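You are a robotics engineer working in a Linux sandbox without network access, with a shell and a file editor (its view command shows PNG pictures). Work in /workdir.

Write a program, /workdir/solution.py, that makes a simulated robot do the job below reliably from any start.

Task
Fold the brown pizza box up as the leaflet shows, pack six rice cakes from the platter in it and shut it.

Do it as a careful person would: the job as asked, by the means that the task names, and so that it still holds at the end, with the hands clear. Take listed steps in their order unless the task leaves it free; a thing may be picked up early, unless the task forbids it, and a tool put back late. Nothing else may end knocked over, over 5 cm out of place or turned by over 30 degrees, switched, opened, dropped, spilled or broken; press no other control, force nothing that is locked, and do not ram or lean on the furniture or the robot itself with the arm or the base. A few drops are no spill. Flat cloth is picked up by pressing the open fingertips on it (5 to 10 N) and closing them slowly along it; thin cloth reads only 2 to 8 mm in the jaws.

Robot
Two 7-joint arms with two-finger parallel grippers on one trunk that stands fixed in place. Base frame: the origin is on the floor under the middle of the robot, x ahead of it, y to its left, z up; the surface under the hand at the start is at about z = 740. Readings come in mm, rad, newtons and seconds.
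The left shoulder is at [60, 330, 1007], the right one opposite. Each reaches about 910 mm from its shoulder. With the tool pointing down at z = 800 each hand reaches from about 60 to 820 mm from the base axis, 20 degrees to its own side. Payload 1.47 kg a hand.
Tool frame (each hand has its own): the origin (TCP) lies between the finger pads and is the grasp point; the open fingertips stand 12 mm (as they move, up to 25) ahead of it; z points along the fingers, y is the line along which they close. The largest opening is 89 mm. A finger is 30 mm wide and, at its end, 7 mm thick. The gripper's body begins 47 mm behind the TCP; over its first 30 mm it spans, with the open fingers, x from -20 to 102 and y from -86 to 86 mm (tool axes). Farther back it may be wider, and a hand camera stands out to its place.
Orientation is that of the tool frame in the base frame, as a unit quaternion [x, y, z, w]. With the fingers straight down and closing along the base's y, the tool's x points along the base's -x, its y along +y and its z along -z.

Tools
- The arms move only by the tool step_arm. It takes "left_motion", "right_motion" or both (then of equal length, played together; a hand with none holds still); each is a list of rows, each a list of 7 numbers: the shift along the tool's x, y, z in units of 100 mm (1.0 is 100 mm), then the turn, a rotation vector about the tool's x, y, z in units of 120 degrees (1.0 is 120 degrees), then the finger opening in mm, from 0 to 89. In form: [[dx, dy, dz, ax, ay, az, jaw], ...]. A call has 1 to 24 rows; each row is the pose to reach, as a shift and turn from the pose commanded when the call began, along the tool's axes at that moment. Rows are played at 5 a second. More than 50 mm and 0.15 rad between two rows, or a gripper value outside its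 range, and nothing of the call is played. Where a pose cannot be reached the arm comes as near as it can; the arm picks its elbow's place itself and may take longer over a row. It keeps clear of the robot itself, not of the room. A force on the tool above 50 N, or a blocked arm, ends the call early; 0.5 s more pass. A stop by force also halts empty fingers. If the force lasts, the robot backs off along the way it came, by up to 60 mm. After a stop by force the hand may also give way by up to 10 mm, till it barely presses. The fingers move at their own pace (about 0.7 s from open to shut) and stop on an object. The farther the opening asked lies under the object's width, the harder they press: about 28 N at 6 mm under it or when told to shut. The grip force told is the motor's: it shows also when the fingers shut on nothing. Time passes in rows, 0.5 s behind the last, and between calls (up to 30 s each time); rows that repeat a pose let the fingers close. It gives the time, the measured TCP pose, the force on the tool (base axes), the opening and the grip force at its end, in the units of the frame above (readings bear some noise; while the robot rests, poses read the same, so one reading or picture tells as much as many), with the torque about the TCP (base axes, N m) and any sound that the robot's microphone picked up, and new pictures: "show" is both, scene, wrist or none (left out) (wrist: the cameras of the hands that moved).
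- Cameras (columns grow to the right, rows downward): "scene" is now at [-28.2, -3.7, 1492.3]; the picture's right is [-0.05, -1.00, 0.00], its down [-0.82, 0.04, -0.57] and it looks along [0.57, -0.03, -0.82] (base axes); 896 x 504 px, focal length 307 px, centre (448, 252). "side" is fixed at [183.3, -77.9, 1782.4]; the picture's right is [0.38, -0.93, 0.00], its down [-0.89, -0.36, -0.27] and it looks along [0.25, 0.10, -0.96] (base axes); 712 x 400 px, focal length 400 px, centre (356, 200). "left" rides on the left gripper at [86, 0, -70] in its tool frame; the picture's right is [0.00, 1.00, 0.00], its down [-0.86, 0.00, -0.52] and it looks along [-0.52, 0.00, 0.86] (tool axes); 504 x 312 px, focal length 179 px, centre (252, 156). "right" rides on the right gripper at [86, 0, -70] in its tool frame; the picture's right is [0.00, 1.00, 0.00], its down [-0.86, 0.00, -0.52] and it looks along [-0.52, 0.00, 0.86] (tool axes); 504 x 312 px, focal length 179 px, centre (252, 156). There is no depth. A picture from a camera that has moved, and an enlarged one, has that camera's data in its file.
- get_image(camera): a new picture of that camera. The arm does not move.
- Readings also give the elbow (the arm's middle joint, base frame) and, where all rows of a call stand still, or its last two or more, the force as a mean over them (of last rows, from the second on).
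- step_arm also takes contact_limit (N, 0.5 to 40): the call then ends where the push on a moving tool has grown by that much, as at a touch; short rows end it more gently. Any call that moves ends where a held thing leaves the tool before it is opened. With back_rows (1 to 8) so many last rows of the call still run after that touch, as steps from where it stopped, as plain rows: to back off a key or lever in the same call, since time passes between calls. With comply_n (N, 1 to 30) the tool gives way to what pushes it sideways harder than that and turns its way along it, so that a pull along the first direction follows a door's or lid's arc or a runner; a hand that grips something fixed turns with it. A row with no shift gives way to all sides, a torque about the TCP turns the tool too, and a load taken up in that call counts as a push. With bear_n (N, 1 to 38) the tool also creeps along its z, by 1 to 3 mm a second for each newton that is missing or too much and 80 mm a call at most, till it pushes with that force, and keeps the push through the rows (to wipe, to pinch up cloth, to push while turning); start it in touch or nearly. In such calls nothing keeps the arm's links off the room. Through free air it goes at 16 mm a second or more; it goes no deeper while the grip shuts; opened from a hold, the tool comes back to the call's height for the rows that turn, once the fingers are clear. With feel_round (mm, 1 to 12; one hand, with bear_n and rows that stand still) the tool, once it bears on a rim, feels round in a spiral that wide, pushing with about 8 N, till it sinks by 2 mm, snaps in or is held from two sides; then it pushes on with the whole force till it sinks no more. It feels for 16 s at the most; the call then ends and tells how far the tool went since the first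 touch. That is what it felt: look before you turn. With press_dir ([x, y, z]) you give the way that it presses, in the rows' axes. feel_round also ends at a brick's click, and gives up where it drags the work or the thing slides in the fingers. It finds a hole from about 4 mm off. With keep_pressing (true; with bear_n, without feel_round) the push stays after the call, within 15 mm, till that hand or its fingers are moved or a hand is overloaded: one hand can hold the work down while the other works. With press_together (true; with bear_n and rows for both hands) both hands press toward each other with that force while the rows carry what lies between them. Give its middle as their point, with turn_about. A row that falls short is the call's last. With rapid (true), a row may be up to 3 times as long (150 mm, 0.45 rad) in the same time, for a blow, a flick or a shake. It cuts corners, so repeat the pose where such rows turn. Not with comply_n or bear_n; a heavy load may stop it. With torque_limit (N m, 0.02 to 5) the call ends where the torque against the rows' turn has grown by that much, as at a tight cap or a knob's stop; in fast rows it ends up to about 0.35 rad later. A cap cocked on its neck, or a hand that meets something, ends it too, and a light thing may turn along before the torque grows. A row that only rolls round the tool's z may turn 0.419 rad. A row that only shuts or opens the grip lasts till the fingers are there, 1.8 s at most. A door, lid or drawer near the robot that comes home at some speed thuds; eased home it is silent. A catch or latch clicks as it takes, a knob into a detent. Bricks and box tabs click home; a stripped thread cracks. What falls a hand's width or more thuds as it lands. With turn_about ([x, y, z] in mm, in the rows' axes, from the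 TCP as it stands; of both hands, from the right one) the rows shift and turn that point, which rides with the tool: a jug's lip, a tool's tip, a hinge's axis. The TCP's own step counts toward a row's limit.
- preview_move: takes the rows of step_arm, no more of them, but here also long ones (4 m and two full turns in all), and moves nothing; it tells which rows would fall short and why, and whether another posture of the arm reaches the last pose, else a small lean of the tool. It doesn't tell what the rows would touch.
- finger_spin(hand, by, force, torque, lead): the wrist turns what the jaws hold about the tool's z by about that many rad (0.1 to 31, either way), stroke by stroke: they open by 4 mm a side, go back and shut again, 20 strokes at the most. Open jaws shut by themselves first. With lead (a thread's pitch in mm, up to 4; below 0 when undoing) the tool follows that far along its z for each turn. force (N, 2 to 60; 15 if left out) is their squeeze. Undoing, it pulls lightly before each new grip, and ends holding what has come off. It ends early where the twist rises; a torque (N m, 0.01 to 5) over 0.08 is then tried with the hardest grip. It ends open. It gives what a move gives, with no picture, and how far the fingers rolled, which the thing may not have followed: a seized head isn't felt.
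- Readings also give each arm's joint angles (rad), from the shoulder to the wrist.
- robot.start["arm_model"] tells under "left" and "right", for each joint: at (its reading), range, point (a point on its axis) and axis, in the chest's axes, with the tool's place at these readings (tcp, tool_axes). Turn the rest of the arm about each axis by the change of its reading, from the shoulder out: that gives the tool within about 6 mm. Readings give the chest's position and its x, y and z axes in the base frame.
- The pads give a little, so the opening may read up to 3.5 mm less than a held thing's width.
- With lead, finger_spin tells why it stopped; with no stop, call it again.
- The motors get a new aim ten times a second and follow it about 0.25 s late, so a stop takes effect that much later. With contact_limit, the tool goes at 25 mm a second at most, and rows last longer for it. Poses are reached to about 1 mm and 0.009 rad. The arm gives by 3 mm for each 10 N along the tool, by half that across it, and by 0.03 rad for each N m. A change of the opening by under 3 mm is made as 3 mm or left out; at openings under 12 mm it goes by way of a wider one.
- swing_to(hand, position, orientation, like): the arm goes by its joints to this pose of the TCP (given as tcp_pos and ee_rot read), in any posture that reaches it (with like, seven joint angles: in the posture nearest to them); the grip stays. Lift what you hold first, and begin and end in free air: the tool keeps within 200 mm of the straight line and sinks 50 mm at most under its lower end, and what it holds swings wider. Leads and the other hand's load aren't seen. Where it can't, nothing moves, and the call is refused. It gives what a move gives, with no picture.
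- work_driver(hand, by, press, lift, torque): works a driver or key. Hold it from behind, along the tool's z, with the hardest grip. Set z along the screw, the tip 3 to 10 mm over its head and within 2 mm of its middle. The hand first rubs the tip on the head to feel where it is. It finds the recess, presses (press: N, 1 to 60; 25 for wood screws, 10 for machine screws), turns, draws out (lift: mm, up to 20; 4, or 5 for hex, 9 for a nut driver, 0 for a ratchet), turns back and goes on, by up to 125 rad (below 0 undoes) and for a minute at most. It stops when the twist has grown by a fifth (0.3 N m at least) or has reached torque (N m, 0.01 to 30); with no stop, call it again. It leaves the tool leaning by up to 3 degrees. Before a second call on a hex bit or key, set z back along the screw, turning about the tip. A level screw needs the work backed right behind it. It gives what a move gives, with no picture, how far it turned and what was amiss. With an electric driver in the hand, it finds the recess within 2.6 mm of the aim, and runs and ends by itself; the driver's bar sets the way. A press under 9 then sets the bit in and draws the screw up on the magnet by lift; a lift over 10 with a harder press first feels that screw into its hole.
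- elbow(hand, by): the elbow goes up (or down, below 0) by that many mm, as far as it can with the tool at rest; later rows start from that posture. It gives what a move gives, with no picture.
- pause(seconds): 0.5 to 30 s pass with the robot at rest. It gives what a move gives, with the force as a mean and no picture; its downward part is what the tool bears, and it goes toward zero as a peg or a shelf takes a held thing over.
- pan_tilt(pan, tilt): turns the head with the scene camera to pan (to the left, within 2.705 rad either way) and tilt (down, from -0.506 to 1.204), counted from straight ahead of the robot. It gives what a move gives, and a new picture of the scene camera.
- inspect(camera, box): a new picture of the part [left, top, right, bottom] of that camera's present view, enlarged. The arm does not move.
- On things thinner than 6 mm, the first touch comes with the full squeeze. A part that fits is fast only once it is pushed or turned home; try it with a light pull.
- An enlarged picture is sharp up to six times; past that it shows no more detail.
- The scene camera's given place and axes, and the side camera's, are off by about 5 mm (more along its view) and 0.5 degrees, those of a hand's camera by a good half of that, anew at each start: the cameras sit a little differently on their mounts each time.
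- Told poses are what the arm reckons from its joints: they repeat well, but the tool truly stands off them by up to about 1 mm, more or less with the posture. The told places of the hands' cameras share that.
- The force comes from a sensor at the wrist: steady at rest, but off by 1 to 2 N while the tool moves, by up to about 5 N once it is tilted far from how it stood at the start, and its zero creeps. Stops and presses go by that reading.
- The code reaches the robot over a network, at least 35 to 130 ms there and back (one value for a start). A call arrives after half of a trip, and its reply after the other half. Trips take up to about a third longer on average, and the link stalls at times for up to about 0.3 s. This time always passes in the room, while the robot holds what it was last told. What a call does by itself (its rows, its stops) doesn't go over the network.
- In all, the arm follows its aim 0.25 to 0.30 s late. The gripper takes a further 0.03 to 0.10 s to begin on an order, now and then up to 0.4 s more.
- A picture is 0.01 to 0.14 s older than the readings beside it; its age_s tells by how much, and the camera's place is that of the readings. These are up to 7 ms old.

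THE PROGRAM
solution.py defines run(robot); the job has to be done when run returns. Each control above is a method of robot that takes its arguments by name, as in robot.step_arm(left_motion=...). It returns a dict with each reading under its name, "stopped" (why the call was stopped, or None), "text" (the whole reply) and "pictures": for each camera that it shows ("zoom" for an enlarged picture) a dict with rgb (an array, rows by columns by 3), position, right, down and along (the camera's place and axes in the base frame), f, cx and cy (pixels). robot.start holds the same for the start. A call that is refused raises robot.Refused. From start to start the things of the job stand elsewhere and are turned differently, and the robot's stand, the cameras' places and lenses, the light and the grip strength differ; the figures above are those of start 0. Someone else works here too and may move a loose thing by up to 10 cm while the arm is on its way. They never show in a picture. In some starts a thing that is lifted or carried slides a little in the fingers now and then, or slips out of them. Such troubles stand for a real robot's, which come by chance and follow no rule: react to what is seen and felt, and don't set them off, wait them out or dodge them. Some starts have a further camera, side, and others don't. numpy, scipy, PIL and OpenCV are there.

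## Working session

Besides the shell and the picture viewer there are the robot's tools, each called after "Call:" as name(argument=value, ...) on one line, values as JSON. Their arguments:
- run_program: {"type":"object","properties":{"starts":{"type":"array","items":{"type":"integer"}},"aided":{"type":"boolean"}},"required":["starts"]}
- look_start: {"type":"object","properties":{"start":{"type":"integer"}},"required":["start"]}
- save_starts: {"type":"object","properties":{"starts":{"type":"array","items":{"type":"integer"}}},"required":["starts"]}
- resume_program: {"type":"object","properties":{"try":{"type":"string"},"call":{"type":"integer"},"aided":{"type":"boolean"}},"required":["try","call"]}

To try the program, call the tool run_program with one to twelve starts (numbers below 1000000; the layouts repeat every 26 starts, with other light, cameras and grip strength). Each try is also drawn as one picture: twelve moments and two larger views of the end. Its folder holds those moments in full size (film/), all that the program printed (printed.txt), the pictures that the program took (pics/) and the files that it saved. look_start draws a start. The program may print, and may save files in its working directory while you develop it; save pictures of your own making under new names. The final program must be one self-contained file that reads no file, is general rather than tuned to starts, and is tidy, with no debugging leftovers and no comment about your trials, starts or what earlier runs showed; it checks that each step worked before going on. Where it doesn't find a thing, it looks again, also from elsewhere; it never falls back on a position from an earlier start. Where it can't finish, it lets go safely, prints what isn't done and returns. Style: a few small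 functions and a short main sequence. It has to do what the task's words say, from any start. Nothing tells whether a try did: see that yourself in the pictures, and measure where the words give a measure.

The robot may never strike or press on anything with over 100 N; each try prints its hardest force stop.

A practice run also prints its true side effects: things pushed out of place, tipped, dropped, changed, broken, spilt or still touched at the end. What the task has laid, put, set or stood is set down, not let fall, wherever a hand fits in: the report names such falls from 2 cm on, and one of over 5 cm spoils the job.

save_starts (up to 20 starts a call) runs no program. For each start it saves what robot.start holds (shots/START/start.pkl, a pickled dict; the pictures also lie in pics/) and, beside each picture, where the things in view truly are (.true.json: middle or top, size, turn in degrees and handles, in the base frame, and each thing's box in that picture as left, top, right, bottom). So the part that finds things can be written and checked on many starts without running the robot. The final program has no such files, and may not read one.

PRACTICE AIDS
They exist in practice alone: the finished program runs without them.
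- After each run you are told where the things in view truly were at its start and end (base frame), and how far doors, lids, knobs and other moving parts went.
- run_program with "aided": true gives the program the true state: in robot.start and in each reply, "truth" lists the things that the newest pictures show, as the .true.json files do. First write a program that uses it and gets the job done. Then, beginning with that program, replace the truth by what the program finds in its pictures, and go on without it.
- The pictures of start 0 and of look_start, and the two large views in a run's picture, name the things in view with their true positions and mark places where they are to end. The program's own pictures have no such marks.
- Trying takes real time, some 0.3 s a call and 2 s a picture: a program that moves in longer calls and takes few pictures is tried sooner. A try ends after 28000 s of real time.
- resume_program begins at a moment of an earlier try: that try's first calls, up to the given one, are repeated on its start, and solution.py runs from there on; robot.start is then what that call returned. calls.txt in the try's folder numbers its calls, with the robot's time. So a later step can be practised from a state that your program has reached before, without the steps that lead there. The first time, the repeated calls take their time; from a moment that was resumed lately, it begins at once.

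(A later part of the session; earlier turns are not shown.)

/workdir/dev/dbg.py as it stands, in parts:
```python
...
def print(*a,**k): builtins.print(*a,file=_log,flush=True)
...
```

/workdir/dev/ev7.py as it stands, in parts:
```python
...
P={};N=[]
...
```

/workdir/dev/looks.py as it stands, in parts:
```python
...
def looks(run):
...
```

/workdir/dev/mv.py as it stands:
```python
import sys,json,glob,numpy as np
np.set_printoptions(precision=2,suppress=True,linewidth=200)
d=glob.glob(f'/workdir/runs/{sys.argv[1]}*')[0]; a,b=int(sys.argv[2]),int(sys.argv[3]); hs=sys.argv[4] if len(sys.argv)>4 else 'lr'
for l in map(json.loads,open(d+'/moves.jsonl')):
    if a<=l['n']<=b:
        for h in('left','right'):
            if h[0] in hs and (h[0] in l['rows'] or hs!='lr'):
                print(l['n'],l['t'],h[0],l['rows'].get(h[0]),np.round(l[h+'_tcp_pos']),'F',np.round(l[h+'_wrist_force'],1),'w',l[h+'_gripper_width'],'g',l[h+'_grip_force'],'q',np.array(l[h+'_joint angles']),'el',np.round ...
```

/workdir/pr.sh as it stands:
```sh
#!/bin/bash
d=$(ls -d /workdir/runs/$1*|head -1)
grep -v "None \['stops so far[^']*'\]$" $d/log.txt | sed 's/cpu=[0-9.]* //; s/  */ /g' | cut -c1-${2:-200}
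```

```bash
cd /workdir; for s in 104 105 106 107 108 111 115 120 129 130; do python - <<E
import json
d='runs/026_start$s/'
S=[json.loads(l) for l in open(d+'states.jsonl')]; L=[json.loads(l) for l in open(d+'looks.jsonl')]; M=[json.loads(l) for l in open(d+'moves.jsonl')]
for a in [s for s in S if s['i']==19]:
    p=[l for l in L if l['n']<=a['n']][-1]; l=[l for l in L if l['n']>a['n']][0]; T=l['truth']; b=a['box']
    m=[m for m in M if m['n']>l['n']][1]
    print($s,'prior err %.1f %.1f %.1f'%tuple(b[k]-p['truth'][k] for k in('x','y','yaw')),'| at tuck %.1f %.1f %.1f'%tuple(b[k]-T[k] for k in('x','y','yaw')),{k:round(T.get(k,0)) for k in('front_wall','wall_top','inner_wall','back_wall','lid','flap','near_wing','far_wing')},m['left_wrist_force'],m['right_wrist_force'])
E
done; ls runs/026_start106/film
```

```text
104 prior err 0.5 1.4 -0.1 | at tuck 0.5 1.4 -0.1 {'front_wall': 89, 'wall_top': 84, 'inner_wall': 95, 'back_wall': 90, 'lid': 69, 'flap': 54, 'near_wing': 95, 'far_wing': 93} [-0.3, 1.0, 1.6] [0.8, -0.2, -1.2]
105 prior err -0.9 1.2 0.2 | at tuck 0.1 18.2 1.2 {'front_wall': 89, 'wall_top': 90, 'inner_wall': 89, 'back_wall': 90, 'lid': 64, 'flap': 53, 'near_wing': 93, 'far_wing': 94} [-1.6, 1.6, 6.9] [-0.9, -2.1, 0.0]
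106 prior err -0.5 1.1 0.2 | at tuck 0.5 19.1 1.2 {'front_wall': 89, 'wall_top': 88, 'inner_wall': 91, 'back_wall': 90, 'lid': 64, 'flap': 53, 'near_wing': 94, 'far_wing': 94} [0.3, 0.5, 2.0] [0.0, -2.3, 2.2]
106 prior err -0.5 2.4 -0.1 | at tuck 0.5 17.4 0.9 {'front_wall': 89, 'wall_top': 90, 'inner_wall': 90, 'back_wall': 86, 'lid': 70, 'flap': 38, 'near_wing': 93, 'far_wing': 92} [-0.6, 1.2, 6.1] [0.0, -1.7, 3.3]
107 prior err 0.6 1.1 0.2 | at tuck 1.6 17.1 0.2 {'front_wall': 89, 'wall_top': 86, 'inner_wall': 93, 'back_wall': 90, 'lid': 66, 'flap': 54, 'near_wing': 95, 'far_wing': 94} [-1.7, 1.3, 6.3] [0.2, -2.2, 0.5]
108 prior err -1.7 1.0 0.1 | at tuck 0.3 14.0 0.1 {'front_wall': 89, 'wall_top': 85, 'inner_wall': 94, 'back_wall': 90, 'lid': 64, 'flap': 53, 'near_wing': 94, 'far_wing': 95} [0.3, 1.7, 3.8] [-0.1, -2.7, -0.7]
111 prior err -1.3 1.9 0.3 | at tuck -0.3 19.9 0.3 {'front_wall': 89, 'wall_top': 91, 'inner_wall': 88, 'back_wall': 90, 'lid': 63, 'flap': 54, 'near_wing': 94, 'far_wing': 93} [-0.8, 1.1, 3.3] [0.0, -1.4, 0.4]
111 prior err -0.9 1.5 0.5 | at tuck 0.1 17.5 0.5 {'front_wall': 89, 'wall_top': 92, 'inner_wall': 88, 'back_wall': 89, 'lid': 68, 'flap': 65, 'near_wing': 93, 'far_wing': 92} [-1.8, 2.3, 5.9] [-0.2, -2.4, 0.7]
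115 prior err -0.1 1.3 -0.1 | at tuck 0.9 17.3 0.9 {'front_wall': 89, 'wall_top': 90, 'inner_wall': 90, 'back_wall': 90, 'lid': 64, 'flap': 55, 'near_wing': 95, 'far_wing': 93} [-1.6, 2.4, 6.9] [-0.5, -2.2, -0.3]
120 prior err -0.9 1.3 0.1 | at tuck -0.9 12.3 0.1 {'front_wall': 89, 'wall_top': 86, 'inner_wall': 93, 'back_wall': 90, 'lid': 67, 'flap': 55, 'near_wing': 95, 'far_wing': 94} [0.1, -0.5, 2.7] [-0.3, -0.3, -0.3]
129 prior err 1.1 0.3 0.2 | at tuck 2.1 19.3 1.2 {'front_wall': 89, 'wall_top': 90, 'inner_wall': 90, 'back_wall': 90, 'lid': 64, 'flap': 54, 'near_wing': 93, 'far_wing': 93} [-1.8, 2.6, 9.1] [0.7, -1.9, -0.1]
130 prior err 0.7 2.6 0.1 | at tuck 0.7 2.6 0.1 {'front_wall': 89, 'wall_top': 84, 'inner_wall': 95, 'back_wall': 90, 'lid': 69, 'flap': 54, 'near_wing': 94, 'far_wing': 92} [1.5, 0.5, 0.4] [-0.9, -0.2, -0.2]
00_0s.png
01_39s.png
02_103s.png
03_149s.png
04_210s.png
05_272s.png
06_350s.png
07_381s.png
08_426s.png
09_484s.png
10_545s.png
11_594s.png
```

```bash
cd /workdir; python dev/mv.py 026_start105 279 302 | cut -c1-100; echo; python dev/mv.py 026_start104 310 333 | cut -c1-100; cat dev/l2.py
```

```text
282 490.7 r 6 [ 500. -100.  824.] F [-0.3 -0.5  0.3] w 0.0 g 14.9 q [-0.28  0.31  0.59  2.27  0.89  
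283 492.1 r 4 [ 500. -100.  814.] F [-1.3 -0.6 13.1] w 0.0 g 14.8 q [-0.28  0.34  0.59  2.27  0.9   
284 492.9 r 1 [ 500. -100.  814.] F [-3.2 -1.1 17.7] w 0.0 g 14.5 q [-0.28  0.35  0.59  2.26  0.9   
285 494.6 l 5 [499. 350. 859.] F [ 0.3 -0.1 -0.1] w 0.0 g 22.7 q [ 1.72 -0.45 -1.96  2.23  0.23  0.9
286 496.6 l 3 [499. 317. 813.] F [ 0.1  0.4 -0.2] w 0.0 g 22.1 q [ 1.85 -0.55 -2.04  2.29  0.17  0.7
287 500.9 l 18 [500.  34. 938.] F [0.2 0.7 0.2] w 0.0 g 22.4 q [ 2.37 -0.28 -1.87  2.15  0.36  0.68 
288 504.4 r 15 [ 500. -158.  848.] F [-0.3 -0.4  0. ] w 0.0 g 14.5 q [-0.01  0.15  0.33  2.26  0.23 
289 507.7 l 13 [500. -38. 877.] F [0.  0.7 0.4] w 0.0 g 23.3 q [ 2.85 -0.48 -2.2   2.06  0.05  0.52 
290 510.1 l 9 [500.  26. 842.] F [0.3 0.6 1.5] w 0.0 g 22.5 q [ 2.58 -0.55 -2.07  2.22  0.1   0.41  
293 514.5 r 13 [501. -98. 820.] F [-1.7 -4.8  4.5] w 0.0 g 21.6 q [0.09 0.28 0.34 2.2  0.17 0.6  1.8
294 516.7 l 8 [500.  21. 825.] F [-1.6  1.6  6.9] w 0.0 g 22.3 q [ 2.63 -0.59 -2.12  2.22  0.07  0.3
294 516.7 r 8 [ 500. -117.  817.] F [-0.9 -2.1  0. ] w 0.0 g 15.7 q [0.06 0.27 0.34 2.23 0.19 0.59 1
295 517.9 r 3 [ 500. -122.  847.] F [-0.4 -0.2  0.1] w 0.0 g 14.9 q [0.05 0.19 0.34 2.22 0.21 0.68 1
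296 519.0 r 2 [500. -81. 849.] F [-0.3  0.1  0. ] w 0.0 g 14.3 q [ 0.23  0.28  0.3   2.06 -0.12  0.8
297 521.0 l 7 [500.  36. 852.] F [ 0.1 -0.1 -0.3] w 0.0 g 22.9 q [ 2.51 -0.53 -2.02  2.23  0.11  0.4
297 521.0 r 7 [500. -81. 812.] F [-0.3 -0.8  2.4] w 0.0 g 22.0 q [ 0.25  0.35  0.28  2.09 -0.15  0.7
299 525.0 r 4 [500. -82. 847.] F [-0.2 -0.1 -0.1] w 0.0 g 14.1 q [ 0.24  0.28  0.29  2.07 -0.11  0.8
300 527.4 l 9 [514. 338. 962.] F [ 0.2 -0.1 -0.6] w 0.0 g 22.3 q [ 1.42 -0.29 -1.52  2.09  0.11  1.1
301 530.5 r 12 [ 515. -132.  962.] F [-0.3  0.2  0.4] w 0.0 g 14.2 q [-0.01  0.06  0.37  2.    0.13 

314 537.2 r 6 [ 402. -100.  825.] F [ 1.7 -0.5 -2.2] w 0.0 g 17.4 q [-0.31  0.02  0.7   2.57  1.2   
315 538.6 r 4 [401. -99. 814.] F [-2.1 -0.7 12.8] w 0.0 g 17.6 q [-0.31  0.07  0.7   2.57  1.23  0.6
316 541.0 l 5 [403. 349. 859.] F [-0.2 -0.1 -0.1] w 0.0 g 18.0 q [ 1.14 -1.04 -1.5   2.52 -0.54  1. 
317 542.4 l 3 [402. 318. 814.] F [0.4 0.8 0.5] w 0.0 g 18.2 q [ 1.25 -1.01 -1.66  2.58 -0.61  0.81  
318 546.6 l 18 [402.  35. 938.] F [0.2 0.6 0.6] w 0.0 g 17.9 q [ 1.85 -0.64 -1.27  2.48 -0.26  0.56 
319 550.2 r 15 [ 402. -157.  848.] F [ 0.9 -0.1 -1.4] w 0.0 g 18.0 q [-0.62 -0.24  1.02  2.57  0.63 
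320 554.3 l 13 [402. -38. 876.] F [-0.1 -0.1  0.7] w 0.0 g 17.3 q [ 2.46 -0.47 -1.74  2.38 -0.21  0.
321 557.5 l 9 [402.  25. 842.] F [-0.5  0.5  0.6] w 0.0 g 18.0 q [ 2.23 -0.58 -1.71  2.55 -0.26  0.2
324 561.8 r 13 [402. -97. 817.] F [ 1.6 -2.5 -0.8] w 0.0 g 16.1 q [-0.69  0.08  1.23  2.54  0.22  0.
325 564.0 l 8 [402.  21. 822.] F [-0.3  1.   1.6] w 0.0 g 18.3 q [ 2.35 -0.58 -1.84  2.54 -0.27  0.2
325 564.0 r 8 [ 402. -116.  817.] F [ 0.8 -0.2 -1.2] w 0.0 g 17.9 q [-0.74  0.01  1.25  2.56  0.36  
326 565.2 r 3 [ 402. -122.  848.] F [ 0.7 -0.6 -1.3] w 0.0 g 17.9 q [-0.71 -0.22  1.2   2.52  0.64  
327 566.2 r 2 [402. -80. 850.] F [ 0.4 -0.2 -0.1] w 0.0 g 17.5 q [-1.07 -0.24  1.69  2.37  0.33  0.7
328 568.2 l 7 [402.  35. 852.] F [-0.3 -0.2 -0.2] w 0.0 g 17.6 q [ 2.13 -0.58 -1.64  2.56 -0.25  0.3
328 568.2 r 7 [402. -80. 817.] F [-6.  -2.3 16.3] w 0.0 g 15.5 q [-1.28 -0.33  1.91  2.38  0.47  0.7
330 572.2 r 4 [402. -81. 848.] F [ 0.1 -0.5 -0.1] w 0.0 g 18.0 q [-1.08 -0.23  1.71  2.37  0.32  0.7
331 574.8 l 9 [417. 337. 962.] F [-0.3 -0.2 -0.2] w 0.0 g 17.9 q [ 1.13 -0.92 -1.13  2.39 -0.45  1.2
332 577.8 r 12 [ 416. -132.  962.] F [ 0.5 -0.1 -1.2] w 0.0 g 17.8 q [-0.31 -0.33  0.7   2.32  0.39 
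import sys,time,pickle,os; sys.path.insert(0,'/workdir/dev')
from sim import Robot
def go(start=0,first=0,last=99,tag='',sub=(),**kw):
    src=''.join(open(f'/workdir/dev/{f}.py').read() for f in 'p1_model p2_see p3_rig p4_steps dbg2'.split()).replace('0.13 * unit(from_sh','0 * unit(from_sh')
    for a,b in sub: assert a in src,a; src=src.replace(a,b)
    G=dict(LOCAL=True,LAST=last,OVERRIDE=True); open('/tmp/sol_l.py','w').write(src); exec(compile(src,'/tmp/sol_l.py','exec'),G)
    r=Robot(start,**dict(dict(pictures=True,iwmax=112),**kw)); os.makedirs('/tmp/ck',exist_ok=True)
    r.keep=lambda i,st: pickle.dump((r.save(),st),open(f'/tmp/ck/f{start}_{i}{tag}.pkl','wb')) if i>first or not first else None
    if first:
        S,G['STATE']=pickle.load(open(f'/tmp/ck/f{start}_{first}{tag}.pkl','rb')); r.load(S)
    try: G['run'](r)
    except Exception: pass
    print('END',round(r.d.time,1),G['fmt'](G['truth'](r.reply())),'maxF',round(r.maxF,1),'near',round(r.near)); r.G=G; return r
if __name__=='__main__':
    r=go(int(sys.argv[1]),int(sys.argv[2]),int(sys.argv[3]),**eval('dict('+(sys.argv[4] if len(sys.argv)>4 else '')+')'))
    if len(sys.argv)>5: eval('r.sheet('+sys.argv[5]+')')
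```

```bash
cd /workdir/dev; cat > tab.py <<'E'
import json,glob,sys,numpy as np
from collections import defaultdict
R=defaultdict(list); P=defaultdict(list)
for d in sorted(sum((glob.glob(f'/workdir/runs/{a}*') for a in sys.argv[1:]),[])):
    S=[json.loads(l) for l in open(d+'/states.jsonl')]
    for l in map(json.loads,open(d+'/looks.jsonl')):
        i=[s['i'] for s in S if s['n']<l['n']][-1]; T=l['truth']; F=l['found']
        if 'x' in T: P[i].append([F[k]-T[k] for k in('x','y','yaw')]+[max(l['shares'])])
        else: P[i].append([0,0,0,max(l['shares'])])
        if l['angles']:
            k=next(iter(l['angles'])); R[(i,k)].append(f"{F[k]:.0f}"+(f"/{T[k]:.0f}" if k in T else ''))
for k in sorted(R): print(k,' '.join(R[k]))
for k in sorted(P): a=np.array(P[k]); print(k,len(a),'maxerr',np.abs(a[:,:3]).max(0).round(1),'min share',a[:,3].min().round(2),end=' ; ')
E
python tab.py 026; cd ..; grep -h "grip\|set " runs/026_*/log.txt | awk '{printf "%s:%s:%s:%s  ", $1,$2,$3,$5} END {print ""}' | cut -c1-3000; grep -h "bear" runs/026_*/log.txt | tr -d '[]' | awk '{printf "%s ", $NF}'
```

```text
(2, 'far_wall') 14 13 13 13 13 13 13 15 13 13 13 14
(3, 'near_wall') -1 88/86 88/86 89/86 88/86 89/86 87/86 87/85 88/86 88/87 87/86 88/86 2 88/86
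(4, 'far_wall') 86/86 86/87 85/86 89/86 90/86 89/86 87/87 87/87 86/86 86/86 86/86 88/86
(5, 'far_back_ear') 94/93 94/91 91/89 91/89 94/93 91/90 91/89 91/92 91/90 88/91 91/90 91/91
(6, 'near_back_ear') 89/89 92/90 89/90 89/90 92/90 89/90 89/92 89/90 92/90 89/89 89/93 92/89
(7, 'far_front_ear') 91/90 91/89 94/92 94/90 94/93 94/89 94/90 94/93 88/89 91/90 91/89 91/90
(8, 'near_front_ear') 92/90 92/92 92/90 92/90 92/90 95/93 95/92 86/89 95/91 92/92 92/89 89/89
(9, 'front_wall') 45 43/43 44 44/43 44 44 42/43 45/44 43/43 44/43 44/43 44
(10, 'wall_top') 44/44 45/46 44/45 43/42 43/43 26/70 34/37 34/75 37/40 45/45 51/53 45/45 47/46 46/47
(11, 'front_wall') 90/90 88/90 90/90 90/90 91/90 90/90 15/16 15/16 15/16 91/90 91/90 91/90 91/90 90/90
(13, 'back_wall') 30/30 27/28 27/28 29/30 29/30 27/28 28/28 27/28 27/28 27/28 29/28
(14, 'far_wing') 38 42 43 43 42 40 44 41 42 42 39
(15, 'far_wing') 94/93 97/94 97/94 96/94 98/95 97/93 94/94 95/94 93/92 94/93 92/92
(16, 'near_wing') 92/95 95/93 95/95 95/95 95/94 95/94 97/95 94/95 89/93 93/93 92/95
(17, 'flap') 60/54 53/53 55/53 55/54 53/53 53/54 57/55 56/55 58/55 55/54 63/54
(19, 'lid') 95/93 95/94 39 91/95 91/94 95/94 36/37 94/94 91/94 98/94 95/94 95/92
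1 12 maxerr [2.  1.4 0.5] min share 0.85 ; 2 12 maxerr [1.6 1.1 0.7] min share 0.85 ; 3 26 maxerr [2.  1.4 0.7] min share 0.69 ; 4 24 maxerr [2.2 1.8 0.7] min share 0.65 ; 5 24 maxerr [1.7 1.7 0.7] min share 0.76 ; 6 12 maxerr [3.  2.1 0.6] min share 0.53 ; 7 24 maxerr [1.8 2.  1.1] min share 0.65 ; 8 12 maxerr [1.9 1.7 1. ] min share 0.75 ; 9 36 maxerr [2.1 3.  0.7] min share 0.68 ; 10 16 maxerr [1.5 1.7 1. ] min share 0.25 ; 11 17 maxerr [2.1 1.5 0.8] min share 0.76 ; 13 33 maxerr [2.1 2.8 0.5] min share 0.66 ; 14 11 maxerr [3.  3.  0.6] min share 0.67 ; 15 22 maxerr [3.  2.2 0.7] min share 0.61 ; 16 11 maxerr [2.4 2.3 0.6] min share 0.57 ; 17 11 maxerr [1.7 5.3 0.6] min share 0.48 ; 18 35 maxerr [1.8 2.6 0.7] min share 0.92 ; 19 24 maxerr [1.6 6.  1.7] min share 0.75 ; grip:True:41:3.1  set:True:2.9:  grip:True:41:3.1  set:True:3.1:  grip:True:41:3.6  set:True:3.1:  grip:True:41:2.7  set:True:3.0:  grip:True:41:4.0  grip:True:41:3.3  set:True:2.9:  grip:True:41:3.5  set:True:3.4:  grip:True:41:3.8  set:True:3.9:  grip:True:41:3.7  set:True:3.8:  grip:True:41:4.6  set:True:4.9:  grip:True:41:3.9  set:True:4.0:  grip:True:41:3.1  set:True:3.4:  grip:True:41:3.9  set:True:3.6:  grip:True:41:2.7  set:True:3.5:  grip:True:41:2.7  set:True:2.6:  grip:True:41:3.3  set:True:3.2:  grip:True:41:2.7  set:True:2.4:  grip:True:38:2.5  set:True:2.1:  grip:True:41:3.2  set:True:3.0:  grip:True:41:4.0  set:True:3.3:  grip:True:41:3.4  set:True:3.2:  grip:True:41:3.5  set:True:3.7:  grip:True:41:3.9  set:True:3.3:  grip:True:41:3.2  set:True:3.2:  grip:True:41:3.6  set:True:3.1:  grip:True:41:4.0  set:True:4.1:  grip:True:41:3.7  set:True:3.2:  grip:True:41:3.5  set:True:3.7:  grip:True:41:4.4  set:True:3.3:  grip:True:41:4.3  set:True:4.0:  grip:True:41:3.6  set:True:4.1:  grip:True:41:2.9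  set:True:3.0:  grip:True:41:2.8  set:True:3.2:  grip:True:41:3.7  set:True:3.0:  grip:True:41:4.1  set:True:4.3:  grip:True:41:3.4  set:True:3.5:  grip:True:41:3.7  set:True:2.9:  grip:True:41:3.3  set:True:4.1:  grip:True:41:3.7  set:True:3.9:  grip:True:41:3.8  set:True:4.2:  grip:True:41:3.7  set:True:4.3:  grip:True:41:4.0  set:True:4.1:  grip:True:41:3.5  set:True:4.0:  grip:True:41:3.6  set:True:3.1:  grip:True:41:4.2  set:True:3.2:  grip:True:41:3.0  set:True:3.3:  grip:True:41:3.8  set:True:3.9:  grip:True:41:3.5  set:True:3.9:  grip:True:41:3.7  set:True:3.7:  grip:True:41:3.7  set:True:3.6:  grip:True:41:3.4  set:True:3.6:  grip:True:41:2.6  set:True:3.6:  grip:True:41:3.6  set:True:3.3:  grip:True:41:3.1  set:True:2.7:  grip:True:41:3.3  set:True:3.7:  grip:True:41:3.8  set:True:3.7:  grip:True:41:4.1  set:True:4.4:  grip:True:41:3.3  set:True:3.8:  grip:True:41:4.1  set:True:3.3:  grip:True:41:3.6  set:True:4.0:  grip:True:41:4.3  set:True:5.0:  
21.5 34.9 26.6 25. 23.6 27.6 22. 21.2 15. 21.3 21.3 24.8 20.7 22. 25.2 21.1 17.4 19.9 26.4 23.4 24.4 24.8 21.7 20.2 17.2 16.7 19.5 27.8 23.7 18.9 20.2 22.7 20.6 16.9 19.6 23.9 25.6 22.5 19.7 22.2 21.8 16.1 16.2 24.7 25.6 23.7 26. 18.8 18.9 23. 18.2 16.9 16.1 26.6 25. 22.7 23.7 25.5 22.5 25.5 24.5 26.5 16.7 23.5 28.2 24.9 24. 23. 23.9 23.1 19.1 20.6 28.6 23.4 24.9 24.3 25.2 24.8 20.8 18.2 19.9 27. 27. 20.4 18.8 25.2 21.9 18.8 28.1 25.2 24. 24.3 25.8 20.6 17.8 20.8 33.5 26.1 23.1 20.5 26.6 19.3 20.4 14.5 
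```

```bash
cd /workdir; ./pr.sh 026_start104 230 | sed -n '/== 18/,/== 19/p' | tail -22; grep -l "left the tool" runs/02[3-6]*/log.txt runs/02[0-6]*/printed.txt 2>/dev/null; grep -h -i "thud\|left the tool\|slid" runs/02[3-6]*/log.txt | cut -c1-220 | head -30
```

```text
 cakes #255 6 355,-34(1.1,-0.3,-1) 355,36(1.1,-0.3,-1) 403,35(1.1,-1.3,-1) 499,-241(-0.9,0.7,0) 575,-241(0.1,0.7,1) 575,-167(0.1,0.7,-1)
 cakes #257 4 357,-36(3.1,-2.3,-1) 500,-240(0.1,1.7,2) 575,-240(0.1,1.7,-2) 575,-166(0.1,1.7,-1)
 grip True 41 42.9 2.7
 set True 3.0
 cakes #268 6 355,-34(1.1,-0.3,-0) 356,36(2.1,-0.3,-2) 403,-34(1.1,-0.3,-3) 403,35(1.1,-1.3,-2) 575,-241(0.1,0.7,0) 575,-167(0.1,0.7,-0)
 cakes #270 2 574,-240(-0.9,1.7,2) 574,-166(-0.9,1.7,0)
 grip True 41 42.9 4.0
 #274 t=494.1 stopped in row 9 (right hand): the held thing left the tool; the commanded pose is now the measured one ['stops so far: 1, the hardest at 50 N']
 cakes #278 6 354,-34(1.1,-0.3,-1) 355,36(2.1,-1.3,-1) 402,35(1.1,-0.3,-2) 403,-34(1.1,-0.3,-3) 517,-58(1.1,-1.3,2) 575,-241(0.1,0.7,0)
 cakes #280 4 355,-33(2.1,0.7,-1) 356,37(3.1,-0.3,-1) 403,-32(1.1,1.7,-1) 518,-56(2.1,0.7,-1)
 grip True 41 42.9 3.3
 #286 t=508.5 stopped in row 3 (right hand): the force on the tool changed by as much as was asked; the commanded pose now l ['stops so far: 1, the hardest at 50 N']
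 set True 2.9
 cakes #291 6 355,-34(2.1,-0.3,-1) 355,36(2.1,-1.3,-2) 403,-34(1.1,-0.3,-2) 403,35(2.1,-0.3,-1) 450,36(1.1,-1.3,-0) 575,-241(0.1,0.7,-0)
 cakes #293 2 406,-35(4.1,-1.3,-2) 574,-240(-0.9,1.7,1)
 grip True 41 42.9 3.5
 set True 3.4
 cakes #304 6 354,-34(1.1,-0.3,-2) 355,36(2.1,-1.3,-1) 402,35(1.1,-0.3,-2) 403,-34(1.1,-0.3,-2) 450,36(1.1,-1.3,-1) 450,-32(-0.9,1.7,1)
 cakes #307 7 355,-35(2.1,-1.3,-2) 355,35(2.1,-2.3,-1) 403,-34(1.1,-0.3,-1) 403,34(2.1,-1.3,1) 450,36(1.1,-1.3,1) 451,90(2.1,52.7,0) 452,-34(1.1,-0.3,1)
 look #311 t=532.6 x=402 y=-2 yaw=-0.1 sh [0.72 0.98 0.99] | err [ 0.5 1.4 -0.1] | true 
 cakes #313 6 354,-34(0.5,0.4,-0) 403,-34(0.5,0.4,-1) 450,37(0.5,0.4,1) 451,-34(-0.5,0.4,-1) 354,38(0.5,1.4,1) 402,37(0.5,2.4,-0)
== 19 shut the lid #313 t=532.6
runs/023_start0/log.txt
runs/023_start1/log.txt
runs/023_start11/log.txt
runs/023_start16/log.txt
runs/023_start3/log.txt
runs/024_start1/log.txt
runs/024_start11/log.txt
runs/024_start16/log.txt
runs/024_start17/log.txt
runs/024_start24/log.txt
runs/024_start4/log.txt
runs/025_start12/log.txt
runs/025_start28/log.txt
runs/025_start37/log.txt
runs/025_start7/log.txt
runs/025_start9/log.txt
runs/026_start104/log.txt
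runs/026_start106/log.txt
runs/026_start107/log.txt
runs/026_start108/log.txt
runs/026_start111/log.txt
runs/026_start113/log.txt
runs/026_start120/log.txt
SHORT/STOP [] stopped in row 3 (right hand): the held thing left the tool; the commanded pose is now the measured one [array([-0.3, -0.3,  1.3])] 
SHORT/STOP [] stopped in row 3 (right hand): the held thing left the tool; the commanded pose is now the measured one [array([ 0.8, -0.4, -0.5])] 
SHORT/STOP ['right'] stopped in row 2 (right hand): the held thing left the tool; the commanded pose is now the measured one [array([ 127.3, -241.2,   32.3])] 
SHORT/STOP [] stopped in row 2 (right hand): the held thing left the tool; the commanded pose is now the measured one [array([0. , 0.7, 0.6])] 
SHORT/STOP ['right'] stopped in row 3 (right hand): the held thing left the tool; the commanded pose is now the measured one [array([ 145.9, -347.7,   58.7])] 
SHORT/STOP ['right'] stopped in row 3 (right hand): the held thing left the tool; the commanded pose is now the measured one [array([ 119.6, -197.4,   60. ])] 
SHORT/STOP ['right'] stopped in row 3 (right hand): the held thing left the tool; the commanded pose is now the measured one [array([ 173.4, -357.2,   60.3])] 
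SHORT/STOP ['right'] stopped in row 3 (right hand): the held thing left the tool; the commanded pose is now the measured one [array([ 146.8, -213.2,   60.2])] 
SHORT/STOP ['right'] stopped in row 5 (right hand): the held thing left the tool; the commanded pose is now the measured one [array([ -0.8,  11.2, -72.2])] 
SHORT/STOP [] stopped in row 2 (right hand): the held thing left the tool; the commanded pose is now the measured one [array([ 0.1, -0.6, -0.2])] 
SHORT/STOP ['right'] stopped in row 4 (right hand): the held thing left the tool; the commanded pose is now the measured one [array([  0.2,  12.2, -71.9])] 
SHORT/STOP [] stopped in row 16 (right hand): the held thing left the tool; the commanded pose is now the measured one [array([ 1.5, -0.8,  5. ])] 
SHORT/STOP [] stopped in row 2 (right hand): the held thing left the tool; the commanded pose is now the measured one [array([-0.3,  0.2, -0. ])] 
SHORT/STOP ['right'] stopped in row 5 (right hand): the held thing left the tool; the commanded pose is now the measured one [array([ -0.7,  12. , -72.1])] 
SHORT/STOP [] stopped in row 2 (right hand): the held thing left the tool; the commanded pose is now the measured one [array([ 0.1, -0.4,  0.9])] 
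SHORT/STOP [] stopped in row 17 (right hand): the held thing left the tool; the commanded pose is now the measured one [array([ 1.7, -0.9,  4.3])] 
SHORT/STOP [] stopped in row 18 (right hand): the held thing left the tool; the commanded pose is now the measured one [array([2.1, 1.6, 4.2])] 
SHORT/STOP [] stopped in row 1 (right hand): the held thing left the tool; the commanded pose is now the measured one [array([ 0.3, -3.1,  1.3])] 
   slid t=411.5: x=400 y=-9 yaw=0.0 LID=35 WT=86 fW=93 nW=94 FW=89 IW=93 BW=87 FL=64
slid l t=411.5 e=[ 0.9 -0.4  0.2] F=[0.1 0.7 0.1] w=0.0 g=23.0 
   slid t=377.8: x=499 y=-27 yaw=-1.0 LID=28 WT=86 FW=89 fW=93 nW=93 IW=93 BW=83 fFE=90
slid l t=377.8 e=[-0.1 -0.4  0.7] F=[0.2 0.7 0.8] w=0.0 g=22.6 
SHORT/STOP [] stopped in row 17 (right hand): the held thing left the tool; the commanded pose is now the measured one [array([0.3, 0.4, 0.4])] 
   slid t=409.9: x=551 y=-7 yaw=0.0 LID=37 WT=85 nW=94 fW=94 FW=89 BW=87 IW=95 FL=50
slid l t=409.9 e=[ 0.3  0.5 -0.8] F=[ 0.3 -0.3  0. ] w=0.0 g=17.9 
   slid t=398.4: x=500 y=-6 yaw=0.0 LID=36 WT=85 fW=94 nW=94 FW=89 IW=94 BW=87 FL=55
slid l t=398.4 e=[ 0.4 -0.1  0.4] F=[-0.5  0.3  0. ] w=0.0 g=22.2 
SHORT/STOP ['right'] stopped in row 4 (right hand): the held thing left the tool; the commanded pose is now the measured one [array([ -0.1,  12.4, -71.6])] 
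   slid t=407.3: x=550 y=-8 yaw=0.0 LID=37 WT=82 nW=94 fW=93 FW=90 IW=97 BW=87 FL=63
slid l t=407.3 e=[-0.1 -0.1 -0.4] F=[0.4 0.7 0.3] w=0.0 g=22.5 
```

```bash
cd /workdir/dev; cat > tq.py <<'E'
import json,glob,sys,numpy as np
from collections import defaultdict
lim=np.array([[-3.05,3.05],[-2.02,2.06],[-3.05,3.05],[-9,3.16],[-3.05,3.05],[-1.66,3.11],[-3.05,3.05]])
for d in sorted(sum((glob.glob(f'/workdir/runs/{a}*') for a in sys.argv[1:]),[])):
    S=[json.loads(l) for l in open(d+'/states.jsonl')]; W={}
    for m in map(json.loads,open(d+'/moves.jsonl')):
        i=[s['i'] for s in S if s['n']<m['n']][-1]
        for h in('left','right'):
            q=np.array(m[h+'_joint angles']); mg=np.minimum(q-lim[:,0],lim[:,1]-q); mg[3]+=.15
            for j in np.where(mg<.3)[0]:
                k=(i,h[0],j+1); W[k]=max(W.get(k,0),abs(q[j]))
    print(d[-8:],'x%.0f y%.0f'%(S[1]['box']['x'],S[1]['box']['y']),' '.join(f'{i}{h}:q{j}={v:.2f}' for (i,h,j),v in W.items()))
E
python tq.py 026; cd ..; grep -H "out of reach\|REFUSED" runs/026*/log.txt | grep -v "start113" | cut -c6-230
```

```text
start104 x464 y118 6l:q4=3.03 15r:q1=3.06 16r:q1=3.05 17r:q1=3.05 18r:q1=2.84
start105 x600 y116 19l:q1=2.85
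start106 x650 y117 19l:q1=2.78
start107 x601 y117 
start108 x599 y116 
start111 x499 y118 6l:q4=3.01 10r:q1=3.07
start113 x499 y116 10r:q1=3.07
start115 x501 y66 9l:q7=2.80 10r:q1=3.06
start120 x499 y17 9r:q4=3.01 15r:q1=3.06 16l:q4=3.05 16r:q1=3.05 17r:q1=3.05 18r:q1=2.76
start121 x551 y67 15r:q1=3.06 16r:q1=3.05 17r:q1=3.04 18r:q1=2.78
start129 x600 y66 2l:q1=2.78 4l:q1=3.01 5l:q1=2.79 15r:q1=3.06 16r:q1=3.04 17r:q1=3.04 18r:q1=2.80
start130 x464 y119 6l:q4=3.03 15r:q1=3.06 16r:q1=3.05 17r:q1=3.05 18r:q1=2.86
026_start106/log.txt:   #22 t=39.0 None ['right hand out of reach, approached as far as the arm can: row 10 (row 10: the arm would meet the other arm; short by 8.0 mm and 0.0 rad)']
026_start111/log.txt:   #117 t=238.6 stopped in row 15 (right hand): the held thing left the tool; the commanded pose is now the measured one ['right hand out of reach, approached as far as the arm can: row 14 (row 14: joint 
026_start111/log.txt:   #118 t=239.4 None ['right hand out of reach, approached as far as the arm can: row 1 (row 1: joint 1 at its end (1 is at the shoulder); short by 5.0 mm and 0.122 rad)']
026_start111/log.txt:   #119 t=240.2 None ['right hand out of reach, approached as far as the arm can: row 1 (row 1: joint 1 at its end (1 is at the shoulder); short by 5.0 mm and 0.122 rad)']
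026_start115/log.txt:   #117 t=245.2 None ['right hand out of reach, approached as far as the arm can: row 15 (row 15: joint 1 at its end (1 is at the shoulder); short by 2.0 mm and 0.07 rad)']
```

```bash
cd /workdir; grep -h "^== 1[3-8]" runs/026_start121/log.txt | head -6; python dev/mv.py 026_start121 124 186 r | cut -c1-150 | awk 'NR<=14 || !/None/'; echo; python dev/mv.py 026_start105 124 186 r | cut -c1-150 | awk '!/None/';  echo;  python dev/mv.py 026_start129 9 60 l | cut -c1-150 | awk '!/None/'
```

```text
== 13 raise the back wall and the lid #123 t=251.8
== 14 start the far wing #142 t=284.8
== 15 fold the far wing #149 t=300.7
== 16 fold the near wing #162 t=324.6
== 17 fold the flap #170 t=342.5
== 18 pack six rice cakes #178 t=358.5
124 258.2 r 6 [403. -20. 781.] F [-0.2  0.2 -0.1] w 36.0 g 0.0 q [ 1.36  0.36 -0.62  2.26  0.36  0.61  0.44] el [ 120. -196. 1266.] 
125 261.2 r 10 [ 396. -118.  781.] F [-0.1  0.2  0. ] w 9.6 g 21.0 q [ 1.3   0.17 -0.72  2.51  0.23  0.51  0.36] el [ 117. -253. 1289.] 
126 262.6 r 3 [ 395. -117.  842.] F [ 0.   0.1 -0.2] w 25.7 g 0.0 q [ 1.33 -0.05 -0.77  2.48 -0.06  0.69  0.57] el [ 101. -317. 1302.] 
127 264.0 r 4 [ 412. -159.  962.] F [-0.1  0.  -0.3] w 0.0 g 16.8 q [ 1.25 -0.43 -0.79  2.37 -0.2   1.02  0.56] el [  67. -425. 1289.] 
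131 267.3 r 8 [392. -17. 775.] F [ 0.5  0.7 -0.1] w 0.0 g 16.8 q [ 2.57 -0.64 -1.98  2.55  0.49  0.03 -0.09] el [ 246. -392. 1230.] 
132 268.8 r 4 [392. -17. 764.] F [-0.6  0.5 16.4] w 0.0 g 17.0 q [ 2.59 -0.68 -2.01  2.55  0.47 -0.02 -0.11] el [ 257. -395. 1220.] 
133 269.6 r 1 [392. -17. 764.] F [-2.3 -1.6 25.1] w 0.0 g 17.3 q [ 2.59 -0.68 -2.01  2.55  0.47 -0.02 -0.11] el [ 257. -395. 1220.] 
136 272.9 r None [392. -17. 764.] F [-1.8 -1.  23.8] w 0.0 g 17.0 q [ 2.59 -0.68 -2.01  2.55  0.47 -0.02 -0.12] el [ 257. -395. 1220.] 
137 274.1 r None [392. -17. 764.] F [-2.4 -1.4 24.9] w 0.0 g 17.4 q [ 2.59 -0.68 -2.01  2.55  0.47 -0.02 -0.12] el [ 257. -395. 1220.] 
138 279.0 r None [392. -17. 764.] F [-2.  -1.  24.9] w 0.0 g 17.1 q [ 2.59 -0.68 -2.01  2.55  0.47 -0.02 -0.12] el [ 258. -395. 1220.] 
139 282.5 r None [392. -17. 764.] F [-1.8 -1.5 24.7] w 0.0 g 17.1 q [ 2.59 -0.68 -2.01  2.55  0.47 -0.02 -0.12] el [ 258. -395. 1220.] 
140 284.8 r None [393. -17. 764.] F [-1.7 -1.  24.6] w 0.0 g 16.9 q [ 2.59 -0.68 -2.01  2.55  0.47 -0.02 -0.12] el [ 258. -395. 1220.] 
143 289.8 r None [393. -17. 764.] F [-1.6 -0.9 24.4] w 0.0 g 17.0 q [ 2.6  -0.68 -2.01  2.55  0.47 -0.02 -0.12] el [ 258. -395. 1220.] 
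144 290.9 r None [393. -17. 764.] F [-1.8 -0.5 24.1] w 0.0 g 17.1 q [ 2.59 -0.68 -2.01  2.55  0.47 -0.02 -0.12] el [ 258. -395. 1220.] 
150 306.2 r 7 [388. 152. 861.] F [0.4 0.6 0. ] w 0.0 g 17.1 q [ 3.06 -0.56 -2.14  2.17 -0.18  0.24  0.89] el [ 244. -300. 1239.] 
151 308.2 r 7 [386. 194. 775.] F [ 0.   0.7 -0.2] w 0.0 g 17.2 q [ 3.06 -1.13 -2.07  1.92 -1.28  0.41  1.61] el [ 338. -307. 1110.] 
152 309.6 r 4 [385. 193. 765.] F [ 0.7 -0.5 10.3] w 0.0 g 17.0 q [ 3.06 -1.16 -2.08  1.91 -1.35  0.4   1.65] el [ 341. -307. 1101.] 
153 310.6 r 2 [385. 193. 764.] F [-1.  -6.2 21.7] w 0.0 g 17.1 q [ 3.05 -1.19 -2.06  1.91 -1.39  0.41  1.66] el [ 344. -311. 1094.] 
179 363.9 r 7 [386. 156. 878.] F [ 0.1  0.7 -0.4] w 0.0 g 17.6 q [ 2.78 -1.08 -1.74  2.06 -1.19  0.64  1.56] el [ 324. -373. 1138.] 
180 366.5 r 9 [ 410. -157.  962.] F [ 0.   0.2 -0.3] w 0.0 g 17.2 q [ 1.89 -1.06 -1.14  2.31 -0.85  1.39  1.11] el [ 181. -548. 1170.] 
185 373.2 r 6 [ 396. -115.  782.] F [ 0.1 -0.3 -0.1] w 36.0 g 0.0 q [-0.    0.15  0.55  2.51 -0.16  0.51  0.66] el [ 149. -303. 1290.] 
186 375.8 r 7 [ 451. -115.  782.] F [-0.3 -0.5  2. ] w 9.6 g 21.0 q [ 0.01  0.28  0.48  2.33 -0.24  0.57  0.68] el [ 187. -305. 1275.] 

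124 255.9 r 6 [452.  28. 781.] F [ 0.  -0.1  0.1] w 36.0 g 0.1 q [ 1.41  0.61 -0.72  1.96  0.57  0.78  0.28] el [ 126. -138. 1225.] 
125 259.1 r 11 [445. -94. 781.] F [ 0.1 -0.2 -0.1] w 9.7 g 27.9 q [ 1.41  0.41 -0.84  2.29  0.52  0.64  0.13] el [ 123. -191. 1263.] 
126 260.8 r 3 [445. -93. 842.] F [-0.1 -0.2 -0.1] w 26.3 g 0.1 q [ 1.54  0.23 -1.    2.27  0.28  0.76  0.3 ] el [ 107. -236. 1285.] 
127 263.0 r 4 [ 461. -134.  962.] F [ 0.  -0.5 -0.1] w 0.0 g 20.1 q [ 1.56 -0.25 -1.09  2.19 -0.11  1.01  0.49] el [ 106. -378. 1297.] 
131 267.4 r 8 [440.   7. 775.] F [-0.2 -0.6  0.2] w 0.0 g 19.5 q [ 1.38  0.55 -0.85  2.24  1.58  0.9  -0.68] el [ 133. -158. 1239.] 
132 268.8 r 4 [440.   7. 764.] F [-1.  -0.8 12.8] w 0.0 g 20.8 q [ 1.35  0.58 -0.82  2.23  1.63  0.91 -0.73] el [ 138. -153. 1233.] 
133 269.6 r 1 [440.   7. 764.] F [-5.8 -3.1 25.4] w 0.0 g 19.9 q [ 1.37  0.59 -0.84  2.23  1.64  0.93 -0.73] el [ 137. -150. 1231.] 
150 304.0 r 7 [435. 175. 859.] F [-0.1 -0.7  0.6] w 0.0 g 20.1 q [ 1.57  0.64 -0.86  1.85  1.34  0.84 -0.09] el [  99. -128. 1222.] 
151 306.0 r 7 [433. 215. 775.] F [ 0.2 -0.5  0.3] w 0.0 g 20.1 q [ 1.48  0.86 -0.72  1.71  1.51  0.79 -0.15] el [ 117.  -86. 1168.] 
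152 307.4 r 4 [432. 214. 764.] F [-1.9 -1.7 11.3] w 0.0 g 20.0 q [ 1.47  0.87 -0.7   1.71  1.54  0.77 -0.19] el [ 120.  -84. 1164.] 
153 308.4 r 2 [432. 214. 764.] F [-6.2 -6.7 21.4] w 0.0 g 20.2 q [ 1.46  0.87 -0.69  1.71  1.55  0.77 -0.2 ] el [ 121.  -85. 1164.] 
179 362.3 r 7 [434. 177. 877.] F [-0.1 -0.6  0.2] w 0.0 g 20.3 q [ 1.59  0.6  -0.88  1.85  1.3   0.84 -0.05] el [  96. -136. 1229.] 
180 364.7 r 9 [ 462. -135.  962.] F [-0.3 -0.2  0. ] w 0.0 g 20.3 q [ 2.21  0.33 -1.93  2.17  0.5   1.11  0.01] el [  53. -238. 1290.] 
185 371.6 r 6 [447. -92. 781.] F [-0.2 -0.2 -0.2] w 36.0 g 0.0 q [ 0.01  0.32  0.53  2.3  -0.28  0.59  0.7 ] el [ 194. -302. 1271.] 
186 374.0 r 7 [500. -92. 781.] F [-0.3 -0.1 -0.1] w 9.7 g 28.0 q [ 0.04  0.43  0.47  2.11 -0.31  0.66  0.72] el [ 225. -300. 1253.] 

10 18.0 l 6 [757. 135. 782.] F [ 0.6 -0.3 -0.1] w 88.8 g 0.0 q [ 0.82  0.99 -0.63  1.52  0.79  0.35 -0.12] el [ 266.  156. 1134.] 
11 19.0 l 2 [758. 135. 759.] F [-0.5 -0.1  2.7] w 88.8 g 0.1 q [ 0.79  1.03 -0.59  1.5   0.8   0.31 -0.12] el [ 273.  156. 1121.] 
12 22.0 l 12 [598. 135. 798.] F [ 0.1 -0.2 -0.1] w 88.8 g 0.1 q [ 1.16  0.6  -0.68  2.18  0.89  0.07 -0.2 ] el [ 170.  161. 1226.] 
13 24.0 l 7 [464. 197. 961.] F [ 0.6  0.2 -0.1] w 0.0 g 17.6 q [ 2.22  0.37 -2.07  2.23  0.51  1.13 -0.1 ] el [  47.  237. 1289.] 
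17 27.1 l 8 [566.  85. 776.] F [ 0.2 -0.1 -0.1] w 0.0 g 17.7 q [ 2.77 -0.73 -2.33  1.94 -0.45  0.62  0.64] el [ 281.  376. 1201.] 
18 28.5 l 4 [566.  85. 767.] F [-1.2  1.  12.2] w 0.0 g 18.1 q [ 2.78 -0.75 -2.34  1.95 -0.47  0.59  0.65] el [ 285.  376. 1197.] 
19 29.3 l 1 [566.  85. 766.] F [-3.7  2.7 18.7] w 0.0 g 18.2 q [ 2.78 -0.75 -2.34  1.95 -0.47  0.59  0.65] el [ 285.  376. 1197.] 
23 38.3 l 11 [566.  86. 782.] F [ 0.4  0.7 -0.4] w 0.0 g 17.3 q [ 2.75 -0.73 -2.31  1.94 -0.45  0.63  0.64] el [ 279.  378. 1203.] 
24 40.4 l 7 [465. 196. 962.] F [-0.2  0.5 -0.4] w 0.0 g 18.1 q [ 2.3   0.33 -2.13  2.23  0.47  1.1  -0.06] el [  48.  250. 1294.] 
30 48.1 l 7 [461. 103. 774.] F [ 0.   0.8 -0.2] w 0.0 g 17.8 q [ 2.52 -0.51 -2.16  2.43  0.76  0.29 -0.43] el [ 222.  392. 1249.] 
31 49.5 l 4 [462. 103. 764.] F [-1.2  0.7 18.6] w 0.0 g 18.1 q [ 2.52 -0.56 -2.17  2.43  0.75  0.26 -0.46] el [ 231.  399. 1241.] 
32 50.3 l 1 [462. 103. 764.] F [-3.7  2.2 27.9] w 0.0 g 17.8 q [ 2.52 -0.56 -2.17  2.43  0.74  0.25 -0.46] el [ 231.  399. 1240.] 
43 79.0 l 7 [474. 194. 962.] F [ 0.2  1.  -0.2] w 0.0 g 17.8 q [ 2.2   0.32 -2.04  2.2   0.47  1.1  -0.04] el [  57.  246. 1293.] 
49 87.4 l 7 [629.  96. 828.] F [0.  0.1 0.2] w 0.0 g 17.6 q [ 3.01 -0.99 -2.31  1.21 -0.57  1.4   0.69] el [ 327.  325. 1139.] 
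50 89.0 l 5 [629.  96. 769.] F [0.  0.1 0.2] w 0.0 g 17.5 q [ 3.01 -1.07 -2.33  1.24 -0.63  1.29  0.71] el [ 337.  327. 1115.] 
51 92.8 l 16 [534.  93. 791.] F [ 5.   3.6 13.6] w 0.0 g 16.1 q [ 2.73 -0.72 -2.17  1.96 -0.78  0.89  1.02] el [ 275.  376. 1208.] 
53 103.0 l 10 [599.  94. 843.] F [-0.4 -0.1  0. ] w 0.0 g 17.6 q [ 2.89 -0.93 -2.17  1.38 -0.62  1.38  0.77] el [ 316.  350. 1158.] 
54 104.9 l 6 [474. 196. 961.] F [-0.1  0.  -0.2] w 0.0 g 18.3 q [ 1.62 -0.49 -1.23  2.21 -0.39  1.07  0.64] el [ 116.  450. 1274.] 
57 112.8 l 13 [581. 207. 785.] F [0.1 0.3 0. ] w 0.0 g 17.6 q [ 2.71 -0.61 -2.42  1.94 -0.56  0.8   2.21] el [ 257.  383. 1224.] 
58 117.4 l 18 [545. 133. 774.] F [-0.2 -0.5  0. ] w 10.4 g 0.2 q [ 2.79 -0.64 -2.35  1.99 -0.65  0.78  2.43] el [ 265.  366. 1220.] 
59 119.4 l 5 [531. 141. 827.] F [ 0.3 -0.1 -0.1] w 42.4 g 0.1 q [ 2.68 -0.49 -2.24  2.05 -0.51  0.84  2.35] el [ 227.  367. 1251.] 
```

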